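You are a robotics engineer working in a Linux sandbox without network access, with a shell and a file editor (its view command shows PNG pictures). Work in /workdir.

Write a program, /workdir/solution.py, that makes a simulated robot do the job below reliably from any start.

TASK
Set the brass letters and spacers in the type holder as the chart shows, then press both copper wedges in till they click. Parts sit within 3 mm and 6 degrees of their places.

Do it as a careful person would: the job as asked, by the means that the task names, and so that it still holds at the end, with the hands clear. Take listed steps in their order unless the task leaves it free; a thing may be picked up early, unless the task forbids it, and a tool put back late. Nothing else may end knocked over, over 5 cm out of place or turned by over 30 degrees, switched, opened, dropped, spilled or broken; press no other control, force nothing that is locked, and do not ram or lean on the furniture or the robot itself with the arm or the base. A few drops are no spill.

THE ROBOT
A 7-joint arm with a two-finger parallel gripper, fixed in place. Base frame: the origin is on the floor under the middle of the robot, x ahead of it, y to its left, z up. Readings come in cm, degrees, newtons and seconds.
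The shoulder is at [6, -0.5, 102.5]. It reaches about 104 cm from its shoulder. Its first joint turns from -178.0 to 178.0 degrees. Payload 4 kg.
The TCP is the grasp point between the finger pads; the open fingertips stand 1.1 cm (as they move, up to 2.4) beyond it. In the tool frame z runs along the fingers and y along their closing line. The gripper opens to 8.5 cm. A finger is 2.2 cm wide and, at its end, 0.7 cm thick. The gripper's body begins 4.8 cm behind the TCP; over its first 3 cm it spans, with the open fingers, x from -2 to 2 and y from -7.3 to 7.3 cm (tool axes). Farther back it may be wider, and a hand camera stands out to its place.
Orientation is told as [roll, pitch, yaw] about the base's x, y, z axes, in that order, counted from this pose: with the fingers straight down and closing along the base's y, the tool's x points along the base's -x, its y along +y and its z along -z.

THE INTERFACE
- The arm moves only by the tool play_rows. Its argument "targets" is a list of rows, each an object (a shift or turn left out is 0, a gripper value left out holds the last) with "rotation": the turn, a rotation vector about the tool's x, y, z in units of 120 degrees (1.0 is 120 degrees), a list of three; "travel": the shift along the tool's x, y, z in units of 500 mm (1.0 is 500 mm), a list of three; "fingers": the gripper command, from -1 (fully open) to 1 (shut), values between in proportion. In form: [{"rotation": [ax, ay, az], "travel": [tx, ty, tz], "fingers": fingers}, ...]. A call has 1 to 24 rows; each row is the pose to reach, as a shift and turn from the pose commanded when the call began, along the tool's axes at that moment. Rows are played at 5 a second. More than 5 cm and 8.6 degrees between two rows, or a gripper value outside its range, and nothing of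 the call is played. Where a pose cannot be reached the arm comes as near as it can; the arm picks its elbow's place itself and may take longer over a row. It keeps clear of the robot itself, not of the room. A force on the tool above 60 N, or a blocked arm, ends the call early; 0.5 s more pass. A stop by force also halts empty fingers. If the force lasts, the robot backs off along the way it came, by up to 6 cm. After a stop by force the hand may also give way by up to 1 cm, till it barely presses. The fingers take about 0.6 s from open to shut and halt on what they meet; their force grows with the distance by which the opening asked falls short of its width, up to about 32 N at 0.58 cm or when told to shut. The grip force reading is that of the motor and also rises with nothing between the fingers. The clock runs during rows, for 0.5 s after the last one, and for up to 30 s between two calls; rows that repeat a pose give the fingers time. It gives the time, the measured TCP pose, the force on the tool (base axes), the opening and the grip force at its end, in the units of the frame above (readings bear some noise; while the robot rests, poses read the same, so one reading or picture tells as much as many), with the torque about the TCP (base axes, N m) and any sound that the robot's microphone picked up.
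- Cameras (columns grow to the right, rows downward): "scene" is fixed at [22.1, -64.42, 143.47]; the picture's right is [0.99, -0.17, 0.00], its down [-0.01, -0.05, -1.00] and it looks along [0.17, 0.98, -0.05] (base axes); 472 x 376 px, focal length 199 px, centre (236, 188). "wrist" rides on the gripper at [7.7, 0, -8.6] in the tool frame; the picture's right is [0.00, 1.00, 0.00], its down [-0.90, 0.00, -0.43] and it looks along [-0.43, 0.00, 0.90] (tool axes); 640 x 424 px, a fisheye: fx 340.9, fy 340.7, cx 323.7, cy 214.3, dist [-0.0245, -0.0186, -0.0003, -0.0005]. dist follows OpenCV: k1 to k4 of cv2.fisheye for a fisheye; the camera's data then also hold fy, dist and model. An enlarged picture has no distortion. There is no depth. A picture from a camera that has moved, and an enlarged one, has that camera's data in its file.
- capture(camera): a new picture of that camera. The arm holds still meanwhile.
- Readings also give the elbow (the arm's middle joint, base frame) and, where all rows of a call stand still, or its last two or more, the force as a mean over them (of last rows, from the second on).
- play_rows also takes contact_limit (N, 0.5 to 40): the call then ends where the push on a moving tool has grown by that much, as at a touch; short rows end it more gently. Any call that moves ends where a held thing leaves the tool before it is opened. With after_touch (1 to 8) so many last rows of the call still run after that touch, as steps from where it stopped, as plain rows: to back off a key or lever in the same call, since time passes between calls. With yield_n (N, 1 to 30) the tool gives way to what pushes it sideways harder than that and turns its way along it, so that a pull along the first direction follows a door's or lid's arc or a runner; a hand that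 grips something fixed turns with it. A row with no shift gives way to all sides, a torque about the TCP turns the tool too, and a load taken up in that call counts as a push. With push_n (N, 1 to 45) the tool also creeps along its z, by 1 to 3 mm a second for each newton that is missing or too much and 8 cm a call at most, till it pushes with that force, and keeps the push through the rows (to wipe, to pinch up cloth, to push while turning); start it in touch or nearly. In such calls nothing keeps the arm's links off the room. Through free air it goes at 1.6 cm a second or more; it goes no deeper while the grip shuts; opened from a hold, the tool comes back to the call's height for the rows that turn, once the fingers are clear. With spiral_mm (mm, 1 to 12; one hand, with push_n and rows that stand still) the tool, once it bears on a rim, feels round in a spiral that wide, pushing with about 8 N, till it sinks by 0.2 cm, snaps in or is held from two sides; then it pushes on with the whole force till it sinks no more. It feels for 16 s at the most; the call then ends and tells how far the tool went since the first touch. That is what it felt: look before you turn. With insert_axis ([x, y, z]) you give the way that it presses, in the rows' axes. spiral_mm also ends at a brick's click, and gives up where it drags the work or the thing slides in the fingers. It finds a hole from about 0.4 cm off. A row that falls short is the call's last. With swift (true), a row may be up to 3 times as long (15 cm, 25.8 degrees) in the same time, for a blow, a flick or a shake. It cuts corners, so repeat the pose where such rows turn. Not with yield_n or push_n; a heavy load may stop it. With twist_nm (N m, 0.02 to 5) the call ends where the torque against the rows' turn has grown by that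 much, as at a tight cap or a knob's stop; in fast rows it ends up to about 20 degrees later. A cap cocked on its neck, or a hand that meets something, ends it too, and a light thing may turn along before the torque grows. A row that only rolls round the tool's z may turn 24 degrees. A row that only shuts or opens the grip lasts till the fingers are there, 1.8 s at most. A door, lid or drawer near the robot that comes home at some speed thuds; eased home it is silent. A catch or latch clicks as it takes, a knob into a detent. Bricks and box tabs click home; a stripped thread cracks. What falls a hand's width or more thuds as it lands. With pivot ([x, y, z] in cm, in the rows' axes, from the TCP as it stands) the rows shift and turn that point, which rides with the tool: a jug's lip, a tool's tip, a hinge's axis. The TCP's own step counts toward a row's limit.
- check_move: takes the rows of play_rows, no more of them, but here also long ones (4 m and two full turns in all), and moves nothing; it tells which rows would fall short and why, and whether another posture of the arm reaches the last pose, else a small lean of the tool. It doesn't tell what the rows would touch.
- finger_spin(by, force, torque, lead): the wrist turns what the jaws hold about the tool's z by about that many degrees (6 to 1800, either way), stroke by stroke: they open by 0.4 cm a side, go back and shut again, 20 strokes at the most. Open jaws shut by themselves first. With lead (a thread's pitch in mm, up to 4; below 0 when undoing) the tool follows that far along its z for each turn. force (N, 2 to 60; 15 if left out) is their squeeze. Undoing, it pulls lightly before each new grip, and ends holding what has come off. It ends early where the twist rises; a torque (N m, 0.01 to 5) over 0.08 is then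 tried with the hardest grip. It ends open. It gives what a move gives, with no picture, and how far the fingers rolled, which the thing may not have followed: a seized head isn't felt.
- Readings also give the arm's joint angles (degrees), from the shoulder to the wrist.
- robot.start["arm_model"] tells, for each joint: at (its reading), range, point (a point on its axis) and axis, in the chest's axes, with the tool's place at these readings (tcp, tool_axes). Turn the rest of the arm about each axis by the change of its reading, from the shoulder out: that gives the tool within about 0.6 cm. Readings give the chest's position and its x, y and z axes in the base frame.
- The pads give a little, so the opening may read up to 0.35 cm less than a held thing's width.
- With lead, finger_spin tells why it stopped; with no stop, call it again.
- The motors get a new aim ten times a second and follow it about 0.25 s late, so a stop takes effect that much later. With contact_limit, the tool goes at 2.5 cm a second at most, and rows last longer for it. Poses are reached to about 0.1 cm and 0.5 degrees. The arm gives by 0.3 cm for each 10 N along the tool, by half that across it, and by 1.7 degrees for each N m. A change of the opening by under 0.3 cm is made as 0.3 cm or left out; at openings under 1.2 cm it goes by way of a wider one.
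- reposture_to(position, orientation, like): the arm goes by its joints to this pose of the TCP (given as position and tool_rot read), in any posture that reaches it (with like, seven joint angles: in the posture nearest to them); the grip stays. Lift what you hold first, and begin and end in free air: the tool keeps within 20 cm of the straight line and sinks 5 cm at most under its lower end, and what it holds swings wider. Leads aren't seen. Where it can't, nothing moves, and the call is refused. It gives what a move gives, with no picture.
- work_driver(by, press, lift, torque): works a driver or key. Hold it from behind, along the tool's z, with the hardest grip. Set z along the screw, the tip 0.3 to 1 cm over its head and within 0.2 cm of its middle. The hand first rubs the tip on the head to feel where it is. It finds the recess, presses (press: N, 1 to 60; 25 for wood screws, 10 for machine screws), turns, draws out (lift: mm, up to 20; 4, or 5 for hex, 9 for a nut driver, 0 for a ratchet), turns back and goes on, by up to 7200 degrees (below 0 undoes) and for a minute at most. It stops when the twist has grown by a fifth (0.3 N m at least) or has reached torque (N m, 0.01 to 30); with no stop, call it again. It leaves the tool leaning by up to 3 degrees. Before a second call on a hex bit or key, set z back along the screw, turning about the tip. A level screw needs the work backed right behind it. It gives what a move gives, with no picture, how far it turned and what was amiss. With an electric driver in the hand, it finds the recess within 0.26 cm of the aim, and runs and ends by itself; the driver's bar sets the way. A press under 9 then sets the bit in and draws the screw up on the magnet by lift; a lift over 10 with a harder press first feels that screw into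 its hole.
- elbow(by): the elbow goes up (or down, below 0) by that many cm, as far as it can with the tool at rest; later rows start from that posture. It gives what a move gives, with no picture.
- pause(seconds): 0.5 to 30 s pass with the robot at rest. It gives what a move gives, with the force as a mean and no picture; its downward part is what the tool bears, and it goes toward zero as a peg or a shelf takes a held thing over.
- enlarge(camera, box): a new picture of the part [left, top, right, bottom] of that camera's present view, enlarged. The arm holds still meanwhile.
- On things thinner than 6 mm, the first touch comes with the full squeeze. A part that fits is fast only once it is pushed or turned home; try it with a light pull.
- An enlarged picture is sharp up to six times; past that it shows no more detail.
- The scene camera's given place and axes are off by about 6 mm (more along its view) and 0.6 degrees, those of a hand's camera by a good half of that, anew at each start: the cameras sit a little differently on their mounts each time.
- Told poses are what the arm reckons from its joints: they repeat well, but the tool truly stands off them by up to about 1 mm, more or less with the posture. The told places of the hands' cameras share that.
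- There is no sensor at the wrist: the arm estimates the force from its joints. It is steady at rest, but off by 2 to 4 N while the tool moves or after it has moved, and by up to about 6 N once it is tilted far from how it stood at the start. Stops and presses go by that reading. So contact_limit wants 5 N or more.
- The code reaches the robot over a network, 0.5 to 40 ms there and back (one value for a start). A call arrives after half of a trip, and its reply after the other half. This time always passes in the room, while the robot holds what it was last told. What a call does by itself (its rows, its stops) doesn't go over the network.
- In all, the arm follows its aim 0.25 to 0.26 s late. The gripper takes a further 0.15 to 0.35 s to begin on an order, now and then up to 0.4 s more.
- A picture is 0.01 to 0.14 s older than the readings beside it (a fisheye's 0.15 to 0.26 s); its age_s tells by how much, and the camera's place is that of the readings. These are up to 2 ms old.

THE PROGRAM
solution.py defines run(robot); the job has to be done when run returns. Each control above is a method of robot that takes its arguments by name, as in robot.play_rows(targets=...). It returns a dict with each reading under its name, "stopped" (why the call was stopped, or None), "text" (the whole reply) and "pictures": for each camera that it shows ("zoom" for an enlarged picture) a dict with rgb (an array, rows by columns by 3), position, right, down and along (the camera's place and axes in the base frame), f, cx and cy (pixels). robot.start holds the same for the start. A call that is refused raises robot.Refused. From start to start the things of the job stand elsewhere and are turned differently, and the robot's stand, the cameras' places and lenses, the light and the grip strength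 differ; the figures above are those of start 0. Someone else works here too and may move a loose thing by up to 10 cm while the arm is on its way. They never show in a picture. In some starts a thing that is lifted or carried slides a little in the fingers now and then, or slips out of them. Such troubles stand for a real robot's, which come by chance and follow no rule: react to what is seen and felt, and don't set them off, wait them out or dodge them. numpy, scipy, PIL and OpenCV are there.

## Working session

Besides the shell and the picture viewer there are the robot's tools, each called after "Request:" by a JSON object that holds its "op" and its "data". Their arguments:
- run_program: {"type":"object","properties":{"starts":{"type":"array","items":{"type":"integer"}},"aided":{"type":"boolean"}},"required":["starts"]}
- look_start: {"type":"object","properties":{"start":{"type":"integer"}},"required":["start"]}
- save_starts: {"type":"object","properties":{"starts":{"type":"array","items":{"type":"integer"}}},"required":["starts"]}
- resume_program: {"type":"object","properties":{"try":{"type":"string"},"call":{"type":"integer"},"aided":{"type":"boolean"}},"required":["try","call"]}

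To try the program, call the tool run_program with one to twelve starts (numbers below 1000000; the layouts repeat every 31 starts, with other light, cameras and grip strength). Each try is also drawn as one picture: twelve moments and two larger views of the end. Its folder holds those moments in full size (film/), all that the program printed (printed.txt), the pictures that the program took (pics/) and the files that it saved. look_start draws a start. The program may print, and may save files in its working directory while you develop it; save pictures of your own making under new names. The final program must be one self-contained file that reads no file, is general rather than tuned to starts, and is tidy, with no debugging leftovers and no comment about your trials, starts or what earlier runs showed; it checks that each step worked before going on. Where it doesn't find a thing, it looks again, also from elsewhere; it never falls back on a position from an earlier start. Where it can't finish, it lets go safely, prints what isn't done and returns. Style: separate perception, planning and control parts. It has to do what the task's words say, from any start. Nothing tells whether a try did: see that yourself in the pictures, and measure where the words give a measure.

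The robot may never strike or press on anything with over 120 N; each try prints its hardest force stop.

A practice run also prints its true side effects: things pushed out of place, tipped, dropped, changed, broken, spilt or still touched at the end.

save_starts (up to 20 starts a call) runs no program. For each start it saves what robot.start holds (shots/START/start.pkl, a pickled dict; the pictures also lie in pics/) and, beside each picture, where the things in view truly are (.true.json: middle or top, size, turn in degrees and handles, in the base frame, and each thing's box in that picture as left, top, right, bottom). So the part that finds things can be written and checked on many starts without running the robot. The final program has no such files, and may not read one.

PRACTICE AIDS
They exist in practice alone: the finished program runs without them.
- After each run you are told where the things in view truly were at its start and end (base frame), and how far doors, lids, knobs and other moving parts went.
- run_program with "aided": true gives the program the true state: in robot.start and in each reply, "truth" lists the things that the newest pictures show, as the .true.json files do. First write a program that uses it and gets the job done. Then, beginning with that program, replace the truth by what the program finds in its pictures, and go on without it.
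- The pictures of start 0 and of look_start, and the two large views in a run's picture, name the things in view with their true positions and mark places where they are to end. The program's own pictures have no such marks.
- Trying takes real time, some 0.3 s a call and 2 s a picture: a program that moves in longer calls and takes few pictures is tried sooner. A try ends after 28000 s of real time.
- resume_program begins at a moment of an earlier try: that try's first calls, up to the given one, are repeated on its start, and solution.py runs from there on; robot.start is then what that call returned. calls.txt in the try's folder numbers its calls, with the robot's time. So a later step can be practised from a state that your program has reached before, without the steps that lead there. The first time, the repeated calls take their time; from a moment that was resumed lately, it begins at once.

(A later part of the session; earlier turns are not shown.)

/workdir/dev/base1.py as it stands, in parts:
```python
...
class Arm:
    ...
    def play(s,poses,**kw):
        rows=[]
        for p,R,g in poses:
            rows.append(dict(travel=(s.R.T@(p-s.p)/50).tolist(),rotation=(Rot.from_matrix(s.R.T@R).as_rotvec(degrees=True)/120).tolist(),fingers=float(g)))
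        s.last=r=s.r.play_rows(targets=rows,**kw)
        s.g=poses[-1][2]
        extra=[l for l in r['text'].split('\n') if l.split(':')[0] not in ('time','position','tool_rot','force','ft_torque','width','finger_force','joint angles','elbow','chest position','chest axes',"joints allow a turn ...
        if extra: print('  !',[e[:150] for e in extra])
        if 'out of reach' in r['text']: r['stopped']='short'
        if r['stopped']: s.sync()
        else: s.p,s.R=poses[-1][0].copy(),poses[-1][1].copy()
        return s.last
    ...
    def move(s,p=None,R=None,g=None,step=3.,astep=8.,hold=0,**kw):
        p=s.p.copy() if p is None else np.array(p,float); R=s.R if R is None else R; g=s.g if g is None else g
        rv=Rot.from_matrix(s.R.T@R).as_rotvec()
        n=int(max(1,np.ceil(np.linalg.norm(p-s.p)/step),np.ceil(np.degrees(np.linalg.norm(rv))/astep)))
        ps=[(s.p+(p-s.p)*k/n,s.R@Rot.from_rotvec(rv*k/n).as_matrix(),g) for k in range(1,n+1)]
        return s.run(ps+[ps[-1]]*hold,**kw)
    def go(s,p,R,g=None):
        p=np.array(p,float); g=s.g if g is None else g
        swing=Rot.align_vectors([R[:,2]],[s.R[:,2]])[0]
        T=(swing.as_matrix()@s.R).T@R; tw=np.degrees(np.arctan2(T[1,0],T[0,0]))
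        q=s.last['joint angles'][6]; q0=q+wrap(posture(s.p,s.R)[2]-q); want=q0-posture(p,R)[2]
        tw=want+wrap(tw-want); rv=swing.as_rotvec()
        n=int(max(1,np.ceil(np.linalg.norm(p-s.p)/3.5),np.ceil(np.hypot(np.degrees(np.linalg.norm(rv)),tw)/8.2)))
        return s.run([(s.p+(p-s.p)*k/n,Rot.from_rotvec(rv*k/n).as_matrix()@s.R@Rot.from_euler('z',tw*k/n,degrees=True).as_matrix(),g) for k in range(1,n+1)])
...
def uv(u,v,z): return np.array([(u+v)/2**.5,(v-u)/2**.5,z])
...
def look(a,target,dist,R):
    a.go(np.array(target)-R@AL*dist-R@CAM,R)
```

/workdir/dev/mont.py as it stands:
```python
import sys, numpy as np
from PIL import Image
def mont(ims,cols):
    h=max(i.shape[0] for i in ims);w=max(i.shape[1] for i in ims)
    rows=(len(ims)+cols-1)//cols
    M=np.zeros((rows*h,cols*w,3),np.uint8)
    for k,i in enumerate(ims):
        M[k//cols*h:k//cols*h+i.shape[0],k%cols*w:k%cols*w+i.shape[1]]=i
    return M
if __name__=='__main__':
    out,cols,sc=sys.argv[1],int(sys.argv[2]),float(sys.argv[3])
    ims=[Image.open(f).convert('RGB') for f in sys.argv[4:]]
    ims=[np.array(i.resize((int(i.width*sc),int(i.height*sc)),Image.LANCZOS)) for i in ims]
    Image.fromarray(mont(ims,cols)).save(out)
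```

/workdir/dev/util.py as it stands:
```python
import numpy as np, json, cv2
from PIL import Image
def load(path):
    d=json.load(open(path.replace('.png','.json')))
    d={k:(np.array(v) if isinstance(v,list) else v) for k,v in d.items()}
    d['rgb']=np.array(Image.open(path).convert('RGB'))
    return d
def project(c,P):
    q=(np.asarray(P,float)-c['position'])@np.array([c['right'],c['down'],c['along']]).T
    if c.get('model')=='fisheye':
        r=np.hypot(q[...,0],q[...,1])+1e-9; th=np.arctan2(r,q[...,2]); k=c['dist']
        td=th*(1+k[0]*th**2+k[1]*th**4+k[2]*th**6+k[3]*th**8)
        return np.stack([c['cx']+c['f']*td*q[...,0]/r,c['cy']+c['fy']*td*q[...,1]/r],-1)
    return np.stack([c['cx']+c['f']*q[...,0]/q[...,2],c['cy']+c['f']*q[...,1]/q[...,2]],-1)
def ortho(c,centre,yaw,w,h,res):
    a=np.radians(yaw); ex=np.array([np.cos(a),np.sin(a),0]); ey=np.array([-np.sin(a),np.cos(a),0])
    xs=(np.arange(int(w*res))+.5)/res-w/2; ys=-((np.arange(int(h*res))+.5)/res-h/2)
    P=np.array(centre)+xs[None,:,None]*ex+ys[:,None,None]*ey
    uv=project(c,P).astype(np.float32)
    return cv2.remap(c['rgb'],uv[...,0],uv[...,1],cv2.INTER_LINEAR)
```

View /workdir/tmp/m.png

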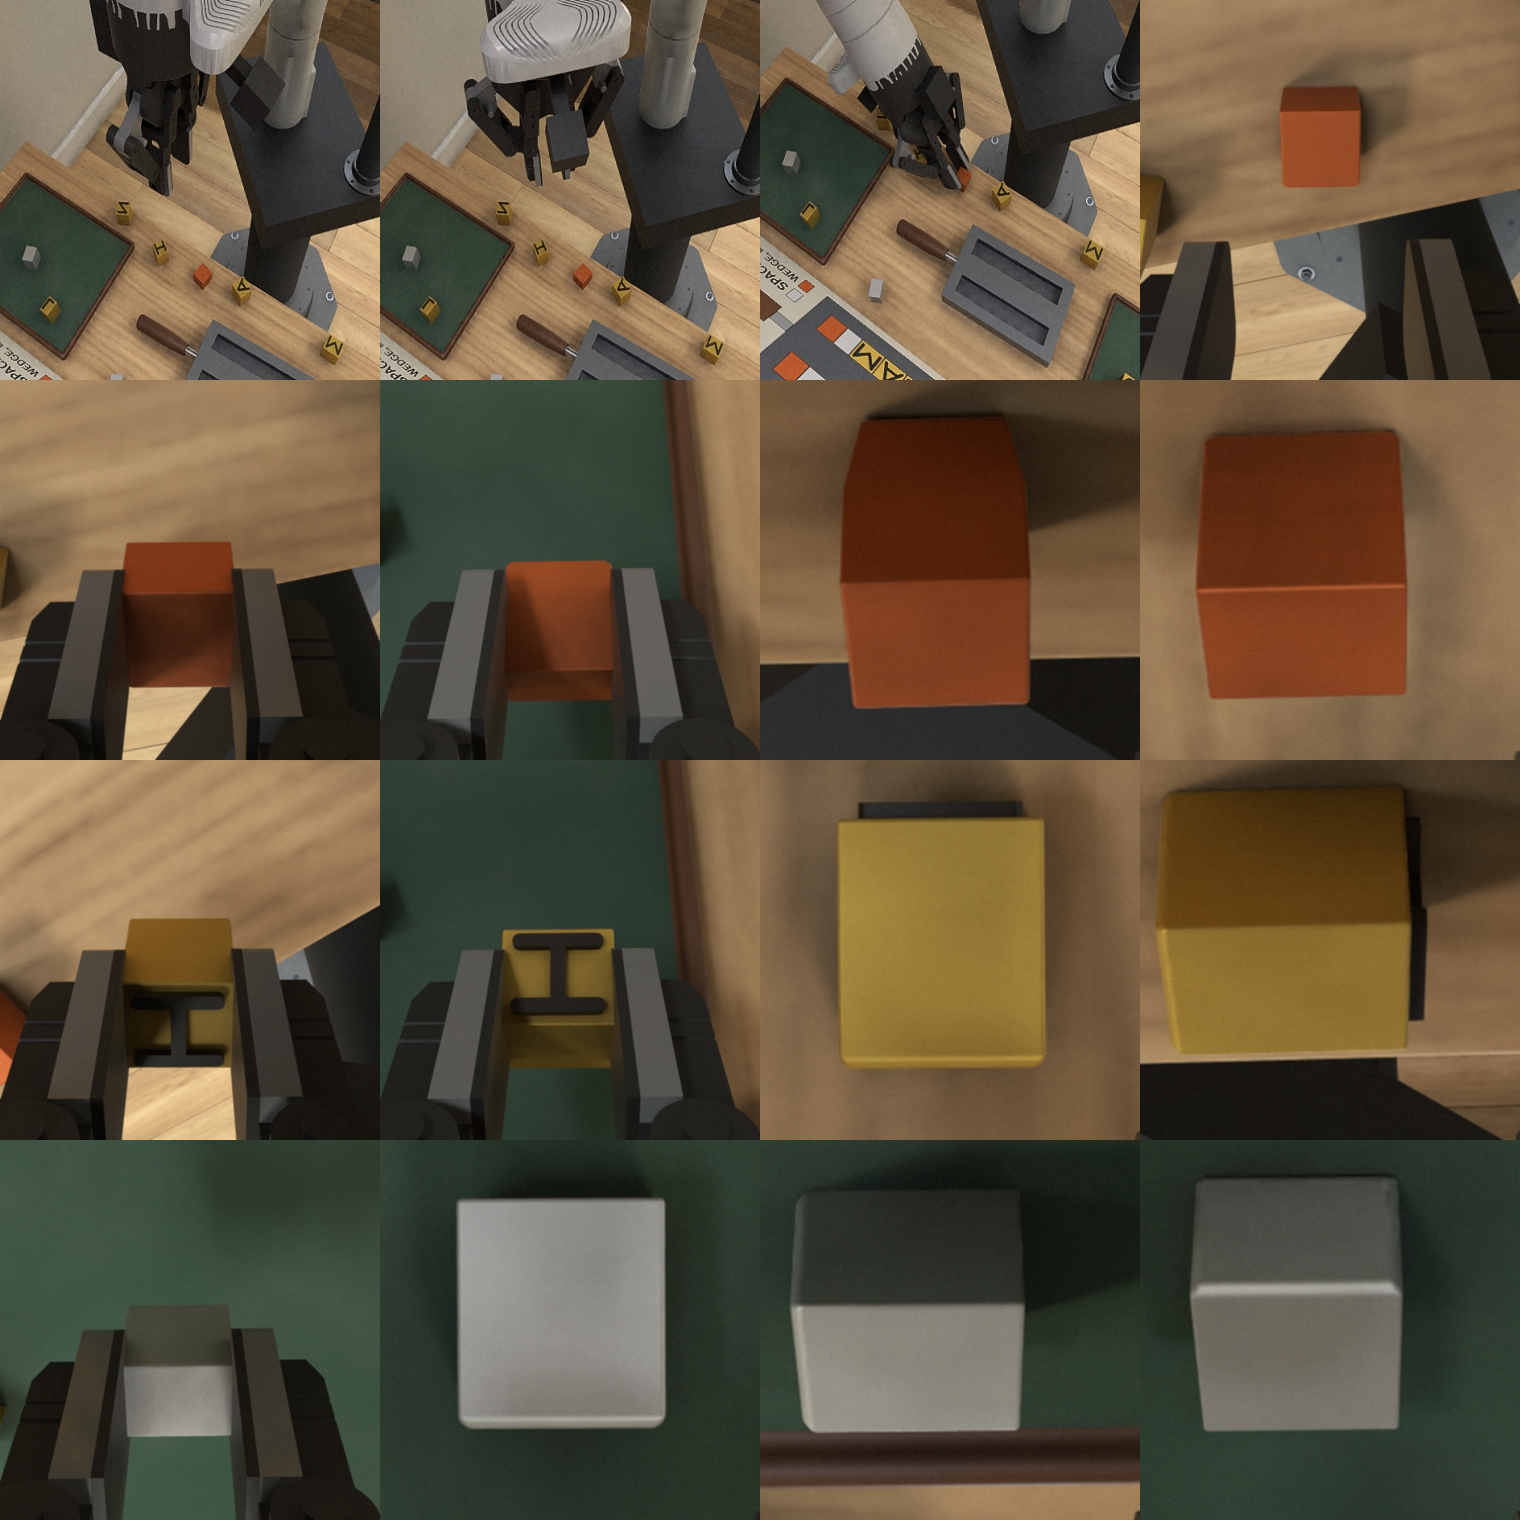

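```bash
cd /workdir; mkdir -p src; cat > src/a_model.py <<'EOF'
"""Sets brass type, spacers and wedges in a type holder as its chart shows.

Lengths are in cm, angles in degrees, forces in N, all in the base frame unless a name says otherwise.
The file has five parts: models, perception, planning, control and the job itself.
"""
import itertools
from dataclasses import dataclass
from functools import cached_property, lru_cache

import cv2
import numpy as np
from scipy.optimize import least_squares
from scipy.spatial import ConvexHull
from scipy.spatial.transform import Rotation

# ======================================================================================
# Models: geometry of the things and of the hand
# ======================================================================================

EX, EY, UP = np.eye(3)


def turn(axis, degrees):
    """Rotation matrix about a unit axis."""
    return Rotation.from_rotvec(np.asarray(axis, float) * np.radians(degrees)).as_matrix()


def wrap(degrees, period=360.0):
    return (degrees + period / 2) % period - period / 2


def heading(vector):
    return float(np.degrees(np.arctan2(vector[1], vector[0])))


def angle_between(a, b):
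    return float(np.degrees(np.arccos(np.clip(a @ b / np.linalg.norm(a) / np.linalg.norm(b), -1, 1))))


def level_distance(a, b):
    return float(np.hypot(a[0] - b[0], a[1] - b[1]))


def grid(xs, ys=(0.0,), zs=(0.0,)):
    return np.array(list(itertools.product(xs, ys, zs)), float)


def span(half, step):
    count = int(round(half / step))
    return np.arange(-count, count + 1) * step


@dataclass(frozen=True, eq=False)
class Pose:
    p: np.ndarray
    R: np.ndarray

    def __call__(self, points):
        return np.asarray(points, float) @ self.R.T + self.p

    def __matmul__(self, other):
        return Pose(self(other.p), self.R @ other.R)

    def local(self, points):
        return (np.asarray(points, float) - self.p) @ self.R

    def inverse(self):
        return Pose(-self.p @ self.R, self.R.T)

    def shifted(self, by):
        return Pose(self.p + by, self.R)

    def nudged(self, step):
        """Shifted by step[:3] and turned about its own origin by step[3:] (radians)."""
        return Pose(self.p + step[:3], Rotation.from_rotvec(step[3:]).as_matrix() @ self.R)

    @property
    def yaw(self):
        return heading(self.R[:, 0])

    @staticmethod
    def level(p, yaw):
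        return Pose(np.array(p, float), turn(UP, yaw))


@dataclass(frozen=True, eq=False)
class Box:
    pose: Pose
    half: np.ndarray

    @staticmethod
    def between(low, high, frame):
        low, high = np.array(low, float), np.array(high, float)
        return Box(Pose(frame((low + high) / 2), frame.R), np.abs(high - low) / 2)

    def corners(self):
        return self.pose(grid((-1, 1), (-1, 1), (-1, 1)) * self.half)

    def distance(self, points):
        """Signed distance of points to the box."""
        out = np.abs(self.pose.local(points)) - self.half
        return np.linalg.norm(np.maximum(out, 0), axis=-1) + np.minimum(out.max(axis=-1), 0)

    def hides(self, eye, points):
        """Which points lie behind or in the box, seen from the eye."""
        start = self.pose.local(eye)
        way = self.pose.local(points) - start
        way = np.where(np.abs(way) < 1e-9, 1e-9, way)
        near, far = (-self.half - start) / way, (self.half - start) / way
        enter, leave = np.minimum(near, far).max(axis=-1), np.maximum(near, far).min(axis=-1)
        return (enter < leave) & (enter < 1) & (leave > 0)


class Outline:
    """Straight edges of a thing, cut into short pieces that can be sought in a picture."""

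    def __init__(self, edges, piece):
        """edges: (start, end, normal of one face, normal of the other face)."""
        rows = []
        for start, end, one, other in edges:
            length = np.linalg.norm(end - start)
            count = max(1, int(round(length / piece)))
            for at in (np.arange(count) + 0.5) / count:
                rows.append((start + (end - start) * at, (end - start) / count / 2, one, other))
        self.middle, self.reach, self.one, self.other = (np.array(column, float) for column in zip(*rows))
        self.sharp = np.sum(self.one * self.other, axis=1) < 0.3

    def seen(self, eye):
        """The pieces that show as edges from a point given in the thing's frame."""
        sight = eye - self.middle
        one, other = np.sum(sight * self.one, axis=1) > 0, np.sum(sight * self.other, axis=1) > 0
        return (one != other) | (one & other & self.sharp)

    @staticmethod
    def of_solid(corners, piece):
        hull = ConvexHull(corners)
        edges = []
        for face, neighbours in enumerate(hull.neighbors):
            for other in neighbours[neighbours > face]:
                normals = hull.equations[[face, other], :3]
                if normals[0] @ normals[1] < 0.9999:
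                    edges.append((*corners[np.intersect1d(hull.simplices[face], hull.simplices[other])], *normals))
        return Outline(edges, piece)

    @staticmethod
    def of_rectangles(rectangles, piece):
        """rectangles: (left, bottom, right, top) in the plane z = 0."""
        edges = []
        for left, bottom, right, top in rectangles:
            ring = np.array([(left, bottom, 0), (right, bottom, 0), (right, top, 0), (left, top, 0)], float)
            edges += [(ring[k - 1], ring[k], UP, -EX * 0) for k in range(4)]
        return Outline(edges, piece)
EOF
cat > src/b_view.py <<'EOF'


# ======================================================================================
# Perception
# ======================================================================================


class View:
    """A picture with its camera. The camera's axes are right, down and along."""

    def __init__(self, rgb, camera, f, centre, dist=None, screens=()):
        self.rgb, self.camera, self.dist = rgb, camera, dist
        self.f, self.centre = np.array(f, float), np.array(centre, float)
        self.screens = list(screens)

    @staticmethod
    def of_picture(picture, screens=()):
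        axes = np.array([picture["right"], picture["down"], picture["along"]], float).T
        camera = Pose(np.array(picture["position"], float), Rotation.from_matrix(axes).as_matrix())
        dist = picture["dist"] if picture.get("model") == "fisheye" else None
        f = (picture["f"], picture.get("fy", picture["f"]))
        centre = (picture["cx"] - PIXEL_MIDDLE, picture["cy"] - PIXEL_MIDDLE)
        return View(np.asarray(picture["rgb"], np.float32), camera, f, centre, dist, screens)

    def remounted(self, tool, error):
        """The same picture, with the camera moved on the tool by the mount's error."""
        step = np.concatenate([tool.R @ error[:3], tool.R @ error[3:]])
        return View(self.rgb, self.camera.nudged(step), self.f, self.centre, self.dist, self.screens)

    def _bend(self, angle):
        return angle * (1 + sum(k * angle ** (2 * n + 2) for n, k in enumerate(self.dist)))

    def project(self, points):
        q = self.camera.local(points)
        if self.dist is None:
            return q[..., :2] / np.maximum(q[..., 2:], 1e-3) * self.f + self.centre
        radius = np.linalg.norm(q[..., :2], axis=-1, keepdims=True) + 1e-9
        angle = np.minimum(np.arctan2(radius, q[..., 2:]), 1.35)
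        return q[..., :2] / radius * self._bend(angle) * self.f + self.centre

    def rays(self, pixels):
        q = (np.asarray(pixels, float) - self.centre) / self.f
        if self.dist is not None:
            radius = np.linalg.norm(q, axis=-1, keepdims=True) + 1e-9
            angles = np.linspace(0, 1.35, 200)
            q = q / radius * np.tan(np.interp(radius, self._bend(angles), angles))
        return np.concatenate([q, np.ones_like(q[..., :1])], axis=-1) @ self.camera.R.T

    def on_level(self, pixels, height):
        rays = self.rays(pixels)
        return self.camera.p + rays * (height - self.camera.p[2]) / np.minimum(rays[..., 2:], -1e-3)

    def scale(self, point):
        """Pixels for each cm at a point."""
        return self.f[0] / np.linalg.norm(point - self.camera.p)

    def shows(self, points, hidden_by=(), margin=2):
        pixels = self.project(points)
        inside = np.all((pixels > margin) & (pixels < np.array(self.rgb.shape[1::-1]) - 1 - margin), axis=-1)
        if self.dist is not None:
            inside &= np.linalg.norm((pixels - self.centre) / self.f, axis=-1) < FISHEYE_FIELD
        for box in [*self.screens, *hidden_by]:
            inside &= ~box.hides(self.camera.p, points)
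        return inside

    def sample(self, points, image=None):
        """The picture's values at a two-dimensional array of points."""
        pixels = self.project(points).astype(np.float32)
        image = self.rgb if image is None else image
        return cv2.remap(image, pixels, None, cv2.INTER_LINEAR, borderMode=cv2.BORDER_REPLICATE)

    def smoothed_to(self, point, scale):
        excess = self.scale(point) / scale
        return cv2.GaussianBlur(self.rgb, (0, 0), 0.45 * excess) if excess > 1.3 else self.rgb

    def rectify(self, frame, half, scale):
        """The frame's x-y plane as a picture (rows run along y), with the plane's points."""
        xs, ys = np.meshgrid(span(half[0], 1 / scale), span(half[1], 1 / scale))
        points = frame(np.stack([xs, ys, 0 * xs], axis=-1))
        return self.sample(points, self.smoothed_to(frame.p, scale)), points

    def crop(self, point, half, scale):
        """A view without distortion that is centred on a point, at so many pixels for each cm."""
        along = (point - self.camera.p) / np.linalg.norm(point - self.camera.p)
        right = np.cross(self.camera.R[:, 1], along)
        right /= np.linalg.norm(right)
        axes = np.array([right, np.cross(along, right), along]).T
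        rgb, points = self.rectify(Pose(point, axes), (half, half), scale)
        f, middle = scale * np.linalg.norm(point - self.camera.p), (len(rgb) - 1) / 2
        return View(rgb, Pose(self.camera.p, axes), (f, f), (middle, middle), None, self.screens)

    @cached_property
    def tones(self):
        """Log brightness and two boosted log colour ratios: steps in them mark edges."""
        red, green, blue = cv2.split(np.log(cv2.GaussianBlur(self.rgb, (0, 0), 0.9) + 12))
        return cv2.merge([(red + green + blue) / 3, 2.0 * (red - green), 1.2 * (green - blue)])

    @cached_property
    def edge_maps(self):
        """How much of an edge each pixel holds, for each of EDGE_BINS directions of its normal."""
        across = cv2.Sobel(self.tones, cv2.CV_32F, 1, 0, scale=1 / 8)
        down = cv2.Sobel(self.tones, cv2.CV_32F, 0, 1, scale=1 / 8)
        xx, yy, xy = (np.sum(a * b, axis=-1) for a, b in ((across, across), (down, down), (across, down)))
        size = np.sqrt(xx + yy)
        direction = 0.5 * np.arctan2(2 * xy, xx - yy)
        amount = size / (size + 0.04)
        return np.array([amount * np.cos(direction - k * np.pi / EDGE_BINS) ** 8 for k in range(EDGE_BINS)])


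PIXEL_MIDDLE = 0.5
FISHEYE_FIELD = 0.97
EDGE_BINS = 16


def edge_pieces(view, outline, pose, hidden_by=()):
    """The outline's pieces in view: middles in the thing's frame, pixels, half spans and normals."""
    seen = outline.seen(pose.local(view.camera.p))
    middle, reach = outline.middle[seen], outline.reach[seen]
    pixels = view.project(pose(middle))
    spans = view.project(pose(middle + reach)) - pixels
    length = np.linalg.norm(spans, axis=1)
    keep = view.shows(pose(middle), hidden_by) & (length > 0.2 * np.linalg.norm(reach, axis=1) * view.scale(pose.p))
    normals = spans[:, ::-1] * (1, -1) / (length[:, None] + 1e-9)
    return middle[keep], pixels[keep], spans[keep], normals[keep]


def search_outline(view, outline, poses, shifts, hidden_by=()):
    """Tries each pose with each shift; gives (score, pose) with the best shift of each pose."""
    found = []
    for pose in poses:
        middle, _, spans, normals = edge_pieces(view, outline, pose, hidden_by)
        if len(middle) < 4:
            continue
        bins = np.round(np.arctan2(normals[:, 1], normals[:, 0]) / np.pi * EDGE_BINS).astype(int) % EDGE_BINS
        pixels = np.round(view.project(pose(middle)[None] + shifts[:, None])).astype(int)
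        pixels = np.clip(pixels, 0, np.array(view.rgb.shape[1::-1]) - 1)
        weights = np.linalg.norm(spans, axis=1)
        scores = view.edge_maps[bins[None], pixels[..., 1], pixels[..., 0]] @ weights / weights.sum()
        best = int(np.argmax(scores))
        found.append((float(scores[best]), pose.shifted(shifts[best])))
    return sorted(found, key=lambda entry: -entry[0])


@dataclass
class EdgeMatches:
    """Points of an outline, where the picture has their edges, and how much each counts."""
    points: np.ndarray
    pixels: np.ndarray
    normals: np.ndarray
    lengths: np.ndarray
    strengths: np.ndarray

    @property
    def weights(self):
        return self.strengths / (self.strengths + 0.015) * self.lengths / self.lengths.max()

    def misses(self, view, pose):
        return np.sum((view.project(pose(self.points)) - self.pixels) * self.normals, axis=1)


def match_edges(view, outline, pose, reach, hidden_by=()):
    """Seeks each piece's edge up to so many pixels to both sides of it."""
    middle, pixels, spans, normals = edge_pieces(view, outline, pose, hidden_by)
    if len(middle) < 4:
        return None
    steps = span(np.ceil(reach) + 2, 1.0)
    taps = np.linspace(-0.75, 0.75, 5)
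    at = pixels[:, None, None] + spans[:, None, None] * taps[:, None, None] + normals[:, None, None] * steps[:, None]
    values = cv2.remap(view.tones, at.reshape(-1, len(steps), 2).astype(np.float32), None, cv2.INTER_LINEAR,
                       borderMode=cv2.BORDER_REPLICATE).reshape(len(middle), len(taps), len(steps), 3).mean(axis=1)
    slope = np.linalg.norm(values[:, 2:] - values[:, :-2], axis=-1) / 2
    before, here, after = slope[:, :-2], slope[:, 1:-1], slope[:, 2:]
    offsets = steps[2:-2]
    merit = np.sqrt(here) * ((here >= before) & (here > after)) * np.exp(-(offsets / reach) ** 2)
    rows, best = np.arange(len(middle)), np.argmax(merit, axis=1)
    before, here, after = before[rows, best], here[rows, best], after[rows, best]
    shift = offsets[best] + np.clip((after - before) / (2 * (2 * here - before - after) + 1e-9), -0.5, 0.5)
    return EdgeMatches(middle, pixels + normals * shift[:, None], normals, np.linalg.norm(spans, axis=1),
                       here * (merit[rows, best] > 0))


def fit_outline(view, outline, pose, freedom, reach, hidden_by=(), axes=np.eye(3), tolerance=0.03):
    """Moves an outline onto the picture's edges.

    freedom: how far the pose may be off, as three shifts and three turns along the given axes.
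    Gives the pose and the share of the outline that lies on edges, within the tolerance.
    """
    scale = view.scale(pose.p)
    basis = np.kron(np.eye(2), axes) * np.concatenate([freedom[:3], np.radians(freedom[3:])])
    tolerance = max(tolerance * scale, 0.9)
    amounts, fitted = np.zeros(6), pose
    for width in np.geomspace(max(reach * scale, 2.5 * tolerance), 2.5 * tolerance, 4):
        matches = match_edges(view, outline, fitted, width, hidden_by)
        if matches is None:
            return pose, 0.0
        slopes = np.array([matches.misses(view, pose.nudged(basis @ (amounts + 1e-3 * unit))) for unit in np.eye(6)])
        slopes = (slopes - matches.misses(view, fitted)).T / 1e-3
        for softness in (0.6, 0.35, 0.2):
            misses = matches.misses(view, fitted)
            weights = matches.weights / (1 + (misses / (softness * width)) ** 2) ** 2 / tolerance ** 2
            weighted = slopes.T * weights
            amounts = amounts - np.linalg.solve(weighted @ slopes + np.eye(6), weighted @ misses + amounts)
            fitted = pose.nudged(basis @ amounts)
    agreement = np.exp(-(matches.misses(view, fitted) / (1.5 * tolerance)) ** 2)
    return fitted, float(matches.weights @ agreement / (matches.lengths.sum() / matches.lengths.max()))
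EOF
cat > dev/dims.py <<'EOF'
import sys,glob; sys.path.insert(0,'dev')
from util import load
exec(open('src/a_model.py').read()+open('src/b_view.py').read())
from PIL import Image
def tool_of(v,c):
    # nominal tool from an enlarged picture is not known; rebuilt from the look pose
    pass
R0=np.diag([-1.,1,-1])
def ori(yaw,tilt=0.): return turn(UP,yaw)@R0@turn(EY,tilt)
fs=sorted(glob.glob('runs/008_start1/pics/*zoom.png'))
oris=[(-42,0),(-132,0),(-222,0),(-132,30),(-42,-15),(-222,20)]
V=[View.of_picture(load(f)) for f in fs[2:8]]; T=[Pose(np.zeros(3),ori(*o)) for o in oris]
def rects(d):
    L,W,l,w,p,l2,ox=d
    return [(-L/2,-W/2,L/2,W/2),(-l/2,p/2-w/2,l/2,p/2+w/2),(-l2/2+ox,-p/2-w/2,l2/2+ox,-p/2+w/2)]
d=np.array([14.1,8.4,11.5,1.9,4.35,11.5,0])
H=Pose.level(np.array([32.7,45.5,90.5])+4.25*np.array([-.743,.669,0]),-42)
err=np.zeros(6)
for it in range(3):
    O=Outline.of_rectangles(rects(d),0.7); M=[]
    for v,t in zip(V,T):
        vv=v.remounted(t,err)
        s,p=search_outline(vv.crop(H.p,9,10),O,[Pose(H.p,turn(UP,a)@H.R) for a in (-1,0,1)],grid(span(1,.1),span(1,.1)))[0]
        p,q=fit_outline(vv,O,p,np.array([1,1,1,2,2,3]),0.2); print(round(s,2),p.p.round(3),round(p.yaw,2),round(q,2))
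        m=match_edges(vv,O,p,3); m.idx=[int(np.argmin(np.linalg.norm(O.middle-x,axis=1))) for x in m.points]; M.append(m)
    def res(x):
        O2=Outline.of_rectangles(rects(x[10:]),0.7); Hh=Pose.level([x[6],x[7],90.5],x[9]); out=[]
        assert len(O2.middle)==len(O.middle)
        for v,t,m in zip(V,T,M):
            m.points=O2.middle[m.idx]; out.append(m.misses(v.remounted(t,x[:6]),Hh)*np.sqrt(m.weights))
        return np.concatenate(out+[x[:3]/.4,x[3:6]/.01])
    r=least_squares(res,np.r_[err,H.p,H.yaw,d],loss='soft_l1',f_scale=.5,x_scale='jac')
    err=r.x[:6]; H=Pose.level([*r.x[6:8],90.5],r.x[9]); d=r.x[10:]
    print('err',err[:3].round(3),np.degrees(err[3:]).round(3),'dims',d.round(3),'rms',np.sqrt(np.mean(r.fun**2)).round(2))
np.save('tmp/err1.npy',err)
EOF
python3 dev/dims.py | tail -14
```

```text
0.79 [29.084 48.555 90.61 ] -40.61 0.81
0.78 [29.481 48.669 90.44 ] -41.92 0.78
0.79 [29.714 48.243 90.534] -41.79 0.78
0.8 [29.444 48.573 90.55 ] -41.16 0.8
0.79 [29.157 48.401 90.48 ] -40.84 0.84
0.79 [29.732 48.287 90.62 ] -41.38 0.8Traceback (most recent call last):
  File "/workdir/dev/dims.py", line 32, in <module>
    r=least_squares(res,np.r_[err,H.p,H.yaw,d],loss='soft_l1',f_scale=.5,x_scale='jac')
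    return func(*args, **kwargs)
    result = trf(vector_fun.fun, vector_fun.jac, x0, f0, J0, lb, ub, ftol, xtol,
                 gtol, max_nfev, x_scale, loss_function, tr_solver,
                 tr_options.copy(), verbose, callback=callback_wrapped)
    return trf_no_bounds(
        fun, jac, x0, f0, J0, ftol, xtol, gtol, max_nfev, x_scale,
        loss_function, tr_solver, tr_options, verbose, callback=callback)
    f_new = fun(x_new)
    self._update_fun()
    ~~~~~~~~~~~~~~~~^^
    self.f = self.fun_wrapped(xp_copy(self.x))
             ~~~~~~~~~~~~~~~~^^^^^^^^^^^^^^^^^
    return np.atleast_1d(self.fun(x))
                         ~~~~~~~~^^^
    return self.f(x, *self.args, **self.kwargs)
           ~~~~~~^^^^^^^^^^^^^^^^^^^^^^^^^^^^^^
  File "/workdir/dev/dims.py", line 28, in res
    assert len(O2.middle)==len(O.middle)
           ^^^^^^^^^^^^^^^^^^^^^^^^^^^^^
AssertionError
```

```bash
cd /workdir; sed -i 's/rects(d),0.7)/rects(d),0.66)/; s/rects(x\[10:\]),0.7)/rects(x[10:]),0.66)/; /assert len/d' dev/dims.py; python3 - <<'EOF'
s=open('/workdir/dev/dims.py').read()
s=s.replace("O2=Outline.of_rectangles(rects(x[10:]),0.66);","O2=morph(x[10:]);")
s=s.replace("    def res(x):","""    class morph:
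        def __init__(s,dd):
            s.middle=O.middle+B@(dd-d)
    B=np.stack([(Outline.of_rectangles(rects(d+1e-6*e),0.66).middle-O.middle)/1e-6 for e in np.eye(7)],-1)
    def res(x):""")
s+='''
# depth of channels and chart rectification
np.save('tmp/H1.npy',np.r_[H.p,H.yaw])
vv=V[0].remounted(T[0],err)
for k in (0,2):
    vv=V[k].remounted(T[k],err); sgn=1 if k==0 else -1
    best=[]
    for dz in np.arange(0.6,1.4,0.02):
        pts=H(np.array([[[sgn*d[2]/2,y,-dz+e] for y in np.r_[np.linspace(1.6,2.7,8),np.linspace(-2.7,-1.6,8)]] for e in (-.03,.03)]))
        s=vv.sample(pts).mean((1,2)); best.append((round(float(s[0]-s[1]),1),round(dz,2)))
    print('depth',sorted(best)[-3:])
'''
open('/workdir/dev/dims.py','w').write(s)
EOF
python3 dev/dims.py | tail -10
```

```text
err [-0.338  0.121 -0.199] [ 0.261  0.388 -0.71 ] dims [14.161  8.517 11.567  1.904  4.369 11.547  0.   ] rms 1.37
0.79 [29.379 48.481 90.571] -39.88 0.87
0.77 [29.408 48.371 90.459] -41.26 0.85
0.79 [29.423 48.32  90.499] -41.09 0.86
0.8 [29.414 48.307 90.447] -40.42 0.88
0.79 [29.455 48.319 90.539] -40.2 0.87
0.8 [29.466 48.336 90.542] -40.61 0.87
err [-0.338  0.121 -0.2  ] [ 0.257  0.388 -0.705] dims [14.162  8.517 11.567  1.904  4.369 11.547  0.   ] rms 1.38
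depth [(7.8, np.float64(1.08)), (8.2, np.float64(1.06)), (8.6, np.float64(1.04))]
depth [(10.9, np.float64(0.98)), (11.6, np.float64(1.0)), (11.8, np.float64(1.02))]
```

```bash
cd /workdir; cat > dev/collect.py <<'EOF'
import pickle
def run(robot):
    a=Arm(robot); D=[]
    def snap(tag,box=None):
        a.move(hold=1)
        r=robot.capture(camera='wrist') if box is None else robot.enlarge(camera='wrist',box=[int(b) for b in box])
        p=list(r['pictures'].values())[0]
        D.append(dict(tag=tag,pic=dict(p),position=a.last['position'],tool_rot=a.last['tool_rot'],truth=r['truth'],width=a.last['width'])); note(r); return p
    T={}
    def note(r):
        for t in r['truth']:
            if 'size' in t: T[(t['name'],tuple(t['centre']))]=t
    def polar(az,r,z): return np.array([6+r*np.cos(np.radians(az)),r*np.sin(np.radians(az)),z])
    a.go(polar(50,42,116),ori(-130,45)); snap('overview')
    for u,v in [(32,54),(12,54),(-8,54),(-28,56),(-44,54)]:
        a.go(uv(u,v,112),ori(-135,28)); p=snap('survey')
        for t in D[-1]['truth']:
            if 'box' in t and t.get('size',[9])[0]<3 and abs((t['centre'][0]-t['centre'][1])/2**.5-u)<6:
                b=t['box']; x,y=(b[0]+b[2])/2,(b[1]+b[3])/2
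                if 53<x<587 and 53<y<370: snap(('far',t['name'],t['centre']),[x-53,y-53,x+53,y+53])
    ch=[t for t in T.values() if t['name']=='setting chart']; h=[t for t in T.values() if t['name']=='type holder'][0]
    if ch:
        look(a,np.array(ch[0]['centre'])+uv(-8,0,0),36,ori(-135,50)); snap('chart',[184,75,464,355])
    y=np.radians(h['yaw']); c=np.array(h['centre'])+[-4.25*np.cos(y),-4.25*np.sin(y),1]
    a.go([c[0]*.8,c[1]*.8,110],ori(-135))
    for yaw,tilt,d in [(-30,0,22),(-130,0,22),(-130,30,26),(-220,0,22),(-280,0,22)]:
        look(a,c,d,ori(yaw,tilt)); snap('holder',[164,55,484,375])
    things=sorted([t for t in T.values() if ('block' in t['name'] or 'spacer' in t['name'] or 'wedge' in t['name'])],key=lambda t:t['centre'][0]-t['centre'][1])
    for k,t in enumerate(things):
        c=np.array(t['centre']); d=c[:2]-[6,0]
        if k%2 and t['tilt']==0: continue
        az=np.degrees(np.arctan2(d[1],d[0])); far=np.linalg.norm(d)>62
        y=az-180+((t['yaw']-(az-180))+45)%90-45
        a.go([a.p[0]*.9,a.p[1]*.9,104],a.R)
        look(a,c,20,ori(y if not far else az-180,(25 if t['tilt'] else 0) if not far else 38))
        snap(('near',t['name'],t['centre']),[270,161,376,267])
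    pickle.dump(D,open('data.pkl','wb'))
EOF
sed -i "s/if extra: print/if extra and 'mean force' not in extra[0]: print/" dev/base1.py; cat dev/base1.py dev/collect.py > solution.py
```

```text
(no output)
```

Request:
{"op": "run_program", "data": {"starts": [33,34,36,38], "aided": true}}

```text
start 33: the program ran to its end; ended at 82 s after 70 calls; force stops 0; side effects: none; picture: runs/009_start33/film.png
truly, at the start (base frame, cm): type holder middle [47.9, 37.6, 89.5], turned -45.0 degrees; spacer middle [31.7, 49.9, 90.0], turned 166.0 degrees; letter d block middle [46.0, 56.4, 89.7], turned -62.0 degrees; letter n block middle [59.2, 23.1, 90.2], turned 115.0 degrees; letter a block middle [23.5, 73.4, 89.7], turned 104.0 degrees; letter h block middle [51.8, 24.2, 89.7], turned 54.0 degrees; spacer middle [58.7, 28.3, 89.5], turned 42.0 degrees; spacer middle [68.7, 18.1, 90.0], turned -143.0 degrees; letter e block middle [16.5, 63.7, 89.7], turned -169.0 degrees; letter d block middle [84.1, 21.3, 89.7], turned -162.0 degrees; letter a block middle [27.4, 52.3, 90.2], turned 112.0 degrees; letter m block middle [32.7, 44.1, 89.7], turned 130.0 degrees; spacer middle [53.3, 42.7, 89.5], turned -56.0 degrees; copper wedge middle [38.2, 34.7, 89.3], turned -107.0 degrees; copper wedge middle [54.0, 17.4, 89.3], turned 46.0 degrees; letter o block middle [33.6, 53.3, 90.2], turned 133.0 degrees
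truly, at the end (base frame, cm): type holder middle [47.9, 37.6, 89.5], turned -45.0 degrees; spacer middle [31.7, 49.9, 90.0], turned 166.0 degrees; letter d block middle [46.0, 56.4, 89.7], turned -62.0 degrees; letter n block middle [59.2, 23.1, 90.2], turned 115.0 degrees; letter a block middle [23.5, 73.4, 89.7], turned 104.0 degrees; letter h block middle [51.8, 24.2, 89.7], turned 54.0 degrees; spacer middle [58.7, 28.3, 89.5], turned 42.0 degrees; spacer middle [68.7, 18.1, 90.0], turned -143.0 degrees; letter e block middle [16.5, 63.7, 89.7], turned -169.0 degrees; letter d block middle [84.1, 21.3, 89.7], turned -162.0 degrees; letter a block middle [27.4, 52.3, 90.2], turned 112.0 degrees; letter m block middle [32.7, 44.1, 89.7], turned 130.0 degrees; spacer middle [53.3, 42.7, 89.5], turned -56.0 degrees; copper wedge middle [38.2, 34.7, 89.3], turned -107.0 degrees; copper wedge middle [54.0, 17.4, 89.3], turned 46.0 degrees; type tray middle [66.6, 20.0, 88.9], turned -45.0 degrees

start 34: the program ran to its end; ended at 82 s after 74 calls; force stops 0; side effects: none; picture: runs/009_start34/film.png
truly, at the start (base frame, cm): type holder middle [43.2, 45.0, 89.5], turned -44.0 degrees; letter d block middle [38.8, 64.9, 89.7], turned -66.0 degrees; letter n block middle [52.8, 19.4, 89.7], turned 175.0 degrees; letter a block middle [35.2, 72.4, 89.7], turned 69.0 degrees; letter h block middle [50.8, 29.9, 90.2], turned 18.0 degrees; spacer middle [41.7, 33.0, 89.5], turned -135.0 degrees; spacer middle [60.8, 28.1, 90.0], turned -17.0 degrees; letter e block middle [39.4, 36.9, 89.7], turned -129.0 degrees; letter d block middle [77.6, 29.9, 89.7], turned -172.0 degrees; letter a block middle [35.9, 38.7, 89.7], turned 66.0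 degrees; letter m block middle [14.4, 59.8, 89.7], turned -4.0 degrees; spacer middle [56.3, 23.6, 90.0], turned 137.0 degrees; copper wedge middle [25.7, 51.0, 89.3], turned 161.0 degrees; copper wedge middle [44.9, 26.7, 89.3], turned 163.0 degrees; type tray middle [59.5, 27.0, 88.9], turned -45.0 degrees
truly, at the end (base frame, cm): type holder middle [43.2, 45.0, 89.5], turned -44.0 degrees; letter d block middle [38.8, 64.9, 89.7], turned -66.0 degrees; letter n block middle [52.8, 19.4, 89.7], turned 175.0 degrees; letter a block middle [35.2, 72.4, 89.7], turned 69.0 degrees; letter h block middle [50.8, 29.9, 90.2], turned 18.0 degrees; spacer middle [60.8, 28.1, 90.0], turned -17.0 degrees; letter d block middle [77.6, 29.9, 89.7], turned -172.0 degrees; letter a block middle [35.9, 38.7, 89.7], turned 66.0 degrees; letter m block middle [14.4, 59.8, 89.7], turned -4.0 degrees; spacer middle [56.3, 23.6, 90.0], turned 137.0 degrees; copper wedge middle [44.9, 26.7, 89.3], turned 163.0 degrees; type tray middle [59.5, 27.0, 88.9], turned -45.0 degrees; letter l block middle [58.9, 34.3, 90.2], turned -49.0 degrees; setting chart middle [59.7, 49.8, 94.1], turned -45.0 degrees; belt end blank middle [78.3, 47.2, 88.7], turned -42.0 degrees; luggage tag blank middle [64.0, 61.2, 88.7], turned 47.0 degrees

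start 36: the program ran to its end; ended at 83 s after 70 calls; force stops 0; side effects: none; picture: runs/009_start36/film.png
truly, at the start (base frame, cm): type holder middle [40.9, 44.7, 89.5], turned -45.0 degrees; spacer middle [37.2, 58.3, 89.5], turned 74.0 degrees; letter d block middle [30.4, 44.1, 89.7], turned 145.0 degrees; letter n block middle [41.4, 32.1, 89.7], turned -130.0 degrees; letter a block middle [19.2, 52.5, 89.7], turned 102.0 degrees; letter h block middle [52.5, 42.5, 89.7], turned -46.0 degrees; spacer middle [39.0, 36.3, 89.5], turned -54.0 degrees; spacer middle [69.2, 26.3, 90.0], turned -165.0 degrees; letter e block middle [31.6, 71.3, 89.7], turned 72.0 degrees; letter d block middle [46.4, 49.8, 89.7], turned -86.0 degrees; letter a block middle [42.6, 65.6, 89.7], turned -6.0 degrees; letter m block middle [14.3, 71.7, 89.7], turned 40.0 degrees; spacer middle [59.8, 30.1, 90.0], turned 79.0 degrees; copper wedge middle [8.6, 76.9, 89.3], turned -34.0 degrees; copper wedge middle [53.3, 27.5, 89.8], turned 54.0 degrees; letter l block middle [58.9, 34.3, 90.2], turned -49.0 degrees
truly, at the end (base frame, cm): type holder middle [40.9, 44.7, 89.5], turned -45.0 degrees; spacer middle [37.2, 58.3, 89.5], turned 74.0 degrees; letter d block middle [30.4, 44.1, 89.7], turned 145.0 degrees; letter n block middle [41.4, 32.1, 89.7], turned -130.0 degrees; letter a block middle [19.2, 52.5, 89.7], turned 102.0 degrees; spacer middle [39.0, 36.3, 89.5], turned -54.0 degrees; spacer middle [69.2, 26.3, 90.0], turned -165.0 degrees; letter a block middle [42.6, 65.6, 89.7], turned -6.0 degrees; letter m block middle [14.3, 71.7, 89.7], turned 40.0 degrees; spacer middle [59.8, 30.1, 90.0], turned 79.0 degrees; copper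 wedge middle [8.6, 76.9, 89.3], turned -34.0 degrees; copper wedge middle [53.3, 27.5, 89.8], turned 54.0 degrees; letter l block middle [58.9, 34.3, 90.2], turned -49.0 degrees; type tray middle [59.5, 27.0, 88.9], turned -45.0 degrees; setting chart middle [59.7, 49.8, 94.1], turned -45.0 degrees; belt end blank middle [78.3, 47.3, 88.7], turned -42.0 degrees

start 38: the program ran to its end; ended at 89 s after 77 calls; force stops 0; side effects: none; picture: runs/009_start38/film.png
truly, at the start (base frame, cm): type holder middle [33.3, 33.4, 89.5], turned -93.0 degrees; spacer middle [21.8, 69.2, 89.5], turned -173.0 degrees; letter d block middle [9.8, 60.6, 89.7], turned 35.0 degrees; letter n block middle [47.2, 27.9, 89.7], turned 95.0 degrees; letter a block middle [17.8, 39.5, 89.7], turned -103.0 degrees; letter h block middle [68.9, 19.5, 89.7], turned -102.0 degrees; spacer middle [61.0, 12.4, 90.0], turned -29.0 degrees; spacer middle [45.6, 11.4, 89.5], turned -9.0 degrees; letter e block middle [1.2, 59.4, 89.7], turned -123.0 degrees; letter d block middle [43.8, 21.0, 89.7], turned 169.0 degrees; letter a block middle [51.0, 31.0, 89.7], turned 18.0 degrees; letter m block middle [30.0, 59.9, 89.7], turned 28.0 degrees; spacer middle [66.5, 8.9, 89.5], turned -152.0 degrees; copper wedge middle [34.6, 57.3, 89.3], turned 33.0 degrees; copper wedge middle [72.3, 16.7, 89.3], turned 7.0 degrees; setting chart middle [56.1, 39.2, 94.1], turned -45.0 degrees
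truly, at the end (base frame, cm): type holder middle [33.3, 33.4, 89.5], turned -93.0 degrees; spacer middle [21.8, 69.2, 89.5], turned -173.0 degrees; letter d block middle [9.8, 60.6, 89.7], turned 35.0 degrees; letter n block middle [47.2, 27.9, 89.7], turned 95.0 degrees; letter a block middle [17.8, 39.5, 89.7], turned -103.0 degrees; letter h block middle [68.9, 19.5, 89.7], turned -102.0 degrees; spacer middle [61.0, 12.4, 90.0], turned -29.0 degrees; spacer middle [45.6, 11.4, 89.5], turned -9.0 degrees; letter e block middle [1.2, 59.4, 89.7], turned -123.0 degrees; letter d block middle [43.8, 21.0, 89.7], turned 169.0 degrees; letter a block middle [51.0, 31.0, 89.7], turned 18.0 degrees; letter m block middle [30.0, 59.9, 89.7], turned 28.0 degrees; spacer middle [66.5, 8.9, 89.5], turned -152.0 degrees; copper wedge middle [34.6, 57.3, 89.3], turned 33.0 degrees; copper wedge middle [72.3, 16.7, 89.3], turned 7.0 degrees; type tray middle [56.0, 16.4, 88.9], turned -45.0 degrees
```

```bash
cd /workdir; ls -d runs/*; ls -la runs/*/data.pkl runs/*/*/data.pkl 2>/dev/null
```

```text
runs/002_start1
runs/003_start1
runs/004_start1
runs/005_start0
runs/006_start0
runs/007_start0
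runs/008_start1
runs/009_start33
runs/009_start34
runs/009_start36
runs/009_start38
-rw-r--r-- 1 agent agent 22143469 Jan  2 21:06 runs/009_start33/data.pkl
-rw-r--r-- 1 agent agent 23375050 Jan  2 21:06 runs/009_start34/data.pkl
-rw-r--r-- 1 agent agent 22143479 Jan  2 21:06 runs/009_start36/data.pkl
-rw-r--r-- 1 agent agent 24606611 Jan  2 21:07 runs/009_start38/data.pkl
```

```bash
cd /workdir; cat > dev/data.py <<'EOF'
import pickle,glob,sys
sys.path.insert(0,'/workdir/dev')
from mont import mont
from PIL import Image
def datasets(pat='*'):
    for f in sorted(glob.glob(f'/workdir/runs/{pat}/data.pkl')):
        yield f.split('/')[-2],pickle.load(open(f,'rb'))
def truth_of(D):
    T={}
    for d in D:
        for t in d['truth']:
            if 'size' in t: T[(t['name'],tuple(t['centre']))]=t
    return list(T.values())
EOF
cat > dev/dims.py <<'EOF'
import sys; sys.path.insert(0,'dev')
from data import *
exec(open('src/a_model.py').read()+open('src/b_view.py').read())
R0=np.diag([-1.,1,-1])
def tool(d): return Pose(np.array(d['position']),Rotation.from_euler('xyz',d['tool_rot'],degrees=True).as_matrix()@R0)
def rects(d):
    L,W,l,w,p,l2,ox=d
    return [(-L/2,-W/2,L/2,W/2),(-l/2,p/2-w/2,l/2,p/2+w/2),(-l2/2+ox,-p/2-w/2,l2/2+ox,-p/2+w/2)]
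errs={}
for name,D in datasets():
    h=[t for t in truth_of(D) if t['name']=='type holder'][0]
    H=Pose.level(h['centre'],h['yaw']); H=Pose(H([-4.25,0,1]),H.R)
    V=[View.of_picture(d['pic']) for d in D if d['tag']=='holder']; T=[tool(d) for d in D if d['tag']=='holder']
    d=np.array([14.1,8.4,11.5,1.9,4.35,11.5,0]); err=np.zeros(6)
    for it in range(3):
        O=Outline.of_rectangles(rects(d),0.66); M=[]; log=[]
        for v,t in zip(V,T):
            vv=v.remounted(t,err)
            s,p=search_outline(vv.crop(H.p,9,10),O,[Pose(H.p,turn(UP,a)@H.R) for a in (-1,0,1)],grid(span(1,.1),span(1,.1)))[0]
            p,q=fit_outline(vv,O,p,np.array([1,1,1,.5,.5,3]),0.2); log.append((*(p.p-H.p).round(3).tolist(),round(p.yaw-H.yaw,2),round(q,2)))
            m=match_edges(vv,O,p,3); m.idx=[int(np.argmin(np.linalg.norm(O.middle-x,axis=1))) for x in m.points]; M.append(m)
        B=np.stack([(Outline.of_rectangles(rects(d+1e-6*e),0.66).middle-O.middle)/1e-6 for e in np.eye(7)],-1)
        def res(x):
            mid=O.middle+B@(x[10:]-d); Hh=Pose.level([x[6],x[7],90.5],x[9]); out=[]
            for v,t,m in zip(V,T,M):
                m.points=mid[m.idx]; out.append(m.misses(v.remounted(t,x[:6]),Hh)*np.sqrt(m.weights))
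            return np.concatenate(out+[x[:3]/.4,x[3:6]/.01])
        r=least_squares(res,np.r_[err,H.p,H.yaw,d],loss='soft_l1',f_scale=.5,x_scale='jac')
        err=r.x[:6]; H=Pose.level([*r.x[6:8],90.5],r.x[9]); d=r.x[10:]
    print(name,'err',err[:3].round(3),np.degrees(err[3:]).round(2),'dims',d.round(3),'rms',np.sqrt(np.mean(r.fun**2)).round(2)); print('   ',log)
    errs[name]=err
pickle.dump(errs,open('tmp/errs.pkl','wb'))
EOF
python3 dev/dims.py
```

```text
009_start33 err [-0.285 -0.257  0.095] [-0.25 -0.49 -0.43] dims [1.3862e+01 8.3180e+00 1.1338e+01 1.8760e+00 4.2690e+00 1.1333e+01
 1.0000e-03] rms 0.35
    [(0.02, -0.023, 0.025, -0.05, 0.88), (-0.009, 0.018, 0.019, 0.01, 0.88), (-0.001, 0.01, -0.014, -0.03, 0.91), (0.003, -0.002, -0.015, -0.01, 0.9), (-0.02, 0.019, -0.013, 0.04, 0.86)]
009_start34 err [-0.042 -0.108 -0.446] [ 0.3   0.06 -0.61] dims [ 1.3950e+01  8.3830e+00  1.1376e+01  1.8600e+00  4.2950e+00  1.1369e+01
 -4.0000e-03] rms 0.3
    [(-0.004, 0.0, 0.01, -0.03, 0.88), (0.023, 0.002, 0.011, 0.04, 0.85), (-0.01, 0.003, 0.001, -0.07, 0.89), (-0.007, 0.01, 0.025, -0.04, 0.87), (0.002, -0.002, 0.002, 0.0, 0.87)]
009_start36 err [-0.6   -0.021 -0.322] [0.02 0.43 0.18] dims [ 1.3975e+01  8.3880e+00  1.1431e+01  1.8900e+00  4.3060e+00  1.1422e+01
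 -2.0000e-03] rms 0.3
    [(-0.011, -0.005, 0.037, -0.03, 0.89), (0.013, 0.003, -0.008, 0.03, 0.89), (-0.0, -0.002, -0.002, 0.01, 0.92), (-0.017, 0.004, 0.016, -0.05, 0.91), (0.008, 0.003, 0.0, 0.01, 0.89)]
009_start38 err [ 0.562  0.192 -0.916] [ 0.26 -0.18 -1.06] dims [ 1.4095e+01  8.4390e+00  1.1509e+01  1.8940e+00  4.3300e+00  1.1496e+01
 -3.0000e-03] rms 0.28
    [(-0.001, 0.012, -0.002, 0.02, 0.9), (-0.008, -0.011, -0.031, -0.0, 0.9), (-0.001, 0.01, 0.009, -0.06, 0.91), (-0.007, -0.014, 0.003, -0.0, 0.9), (0.011, -0.001, -0.021, -0.02, 0.88)]
```

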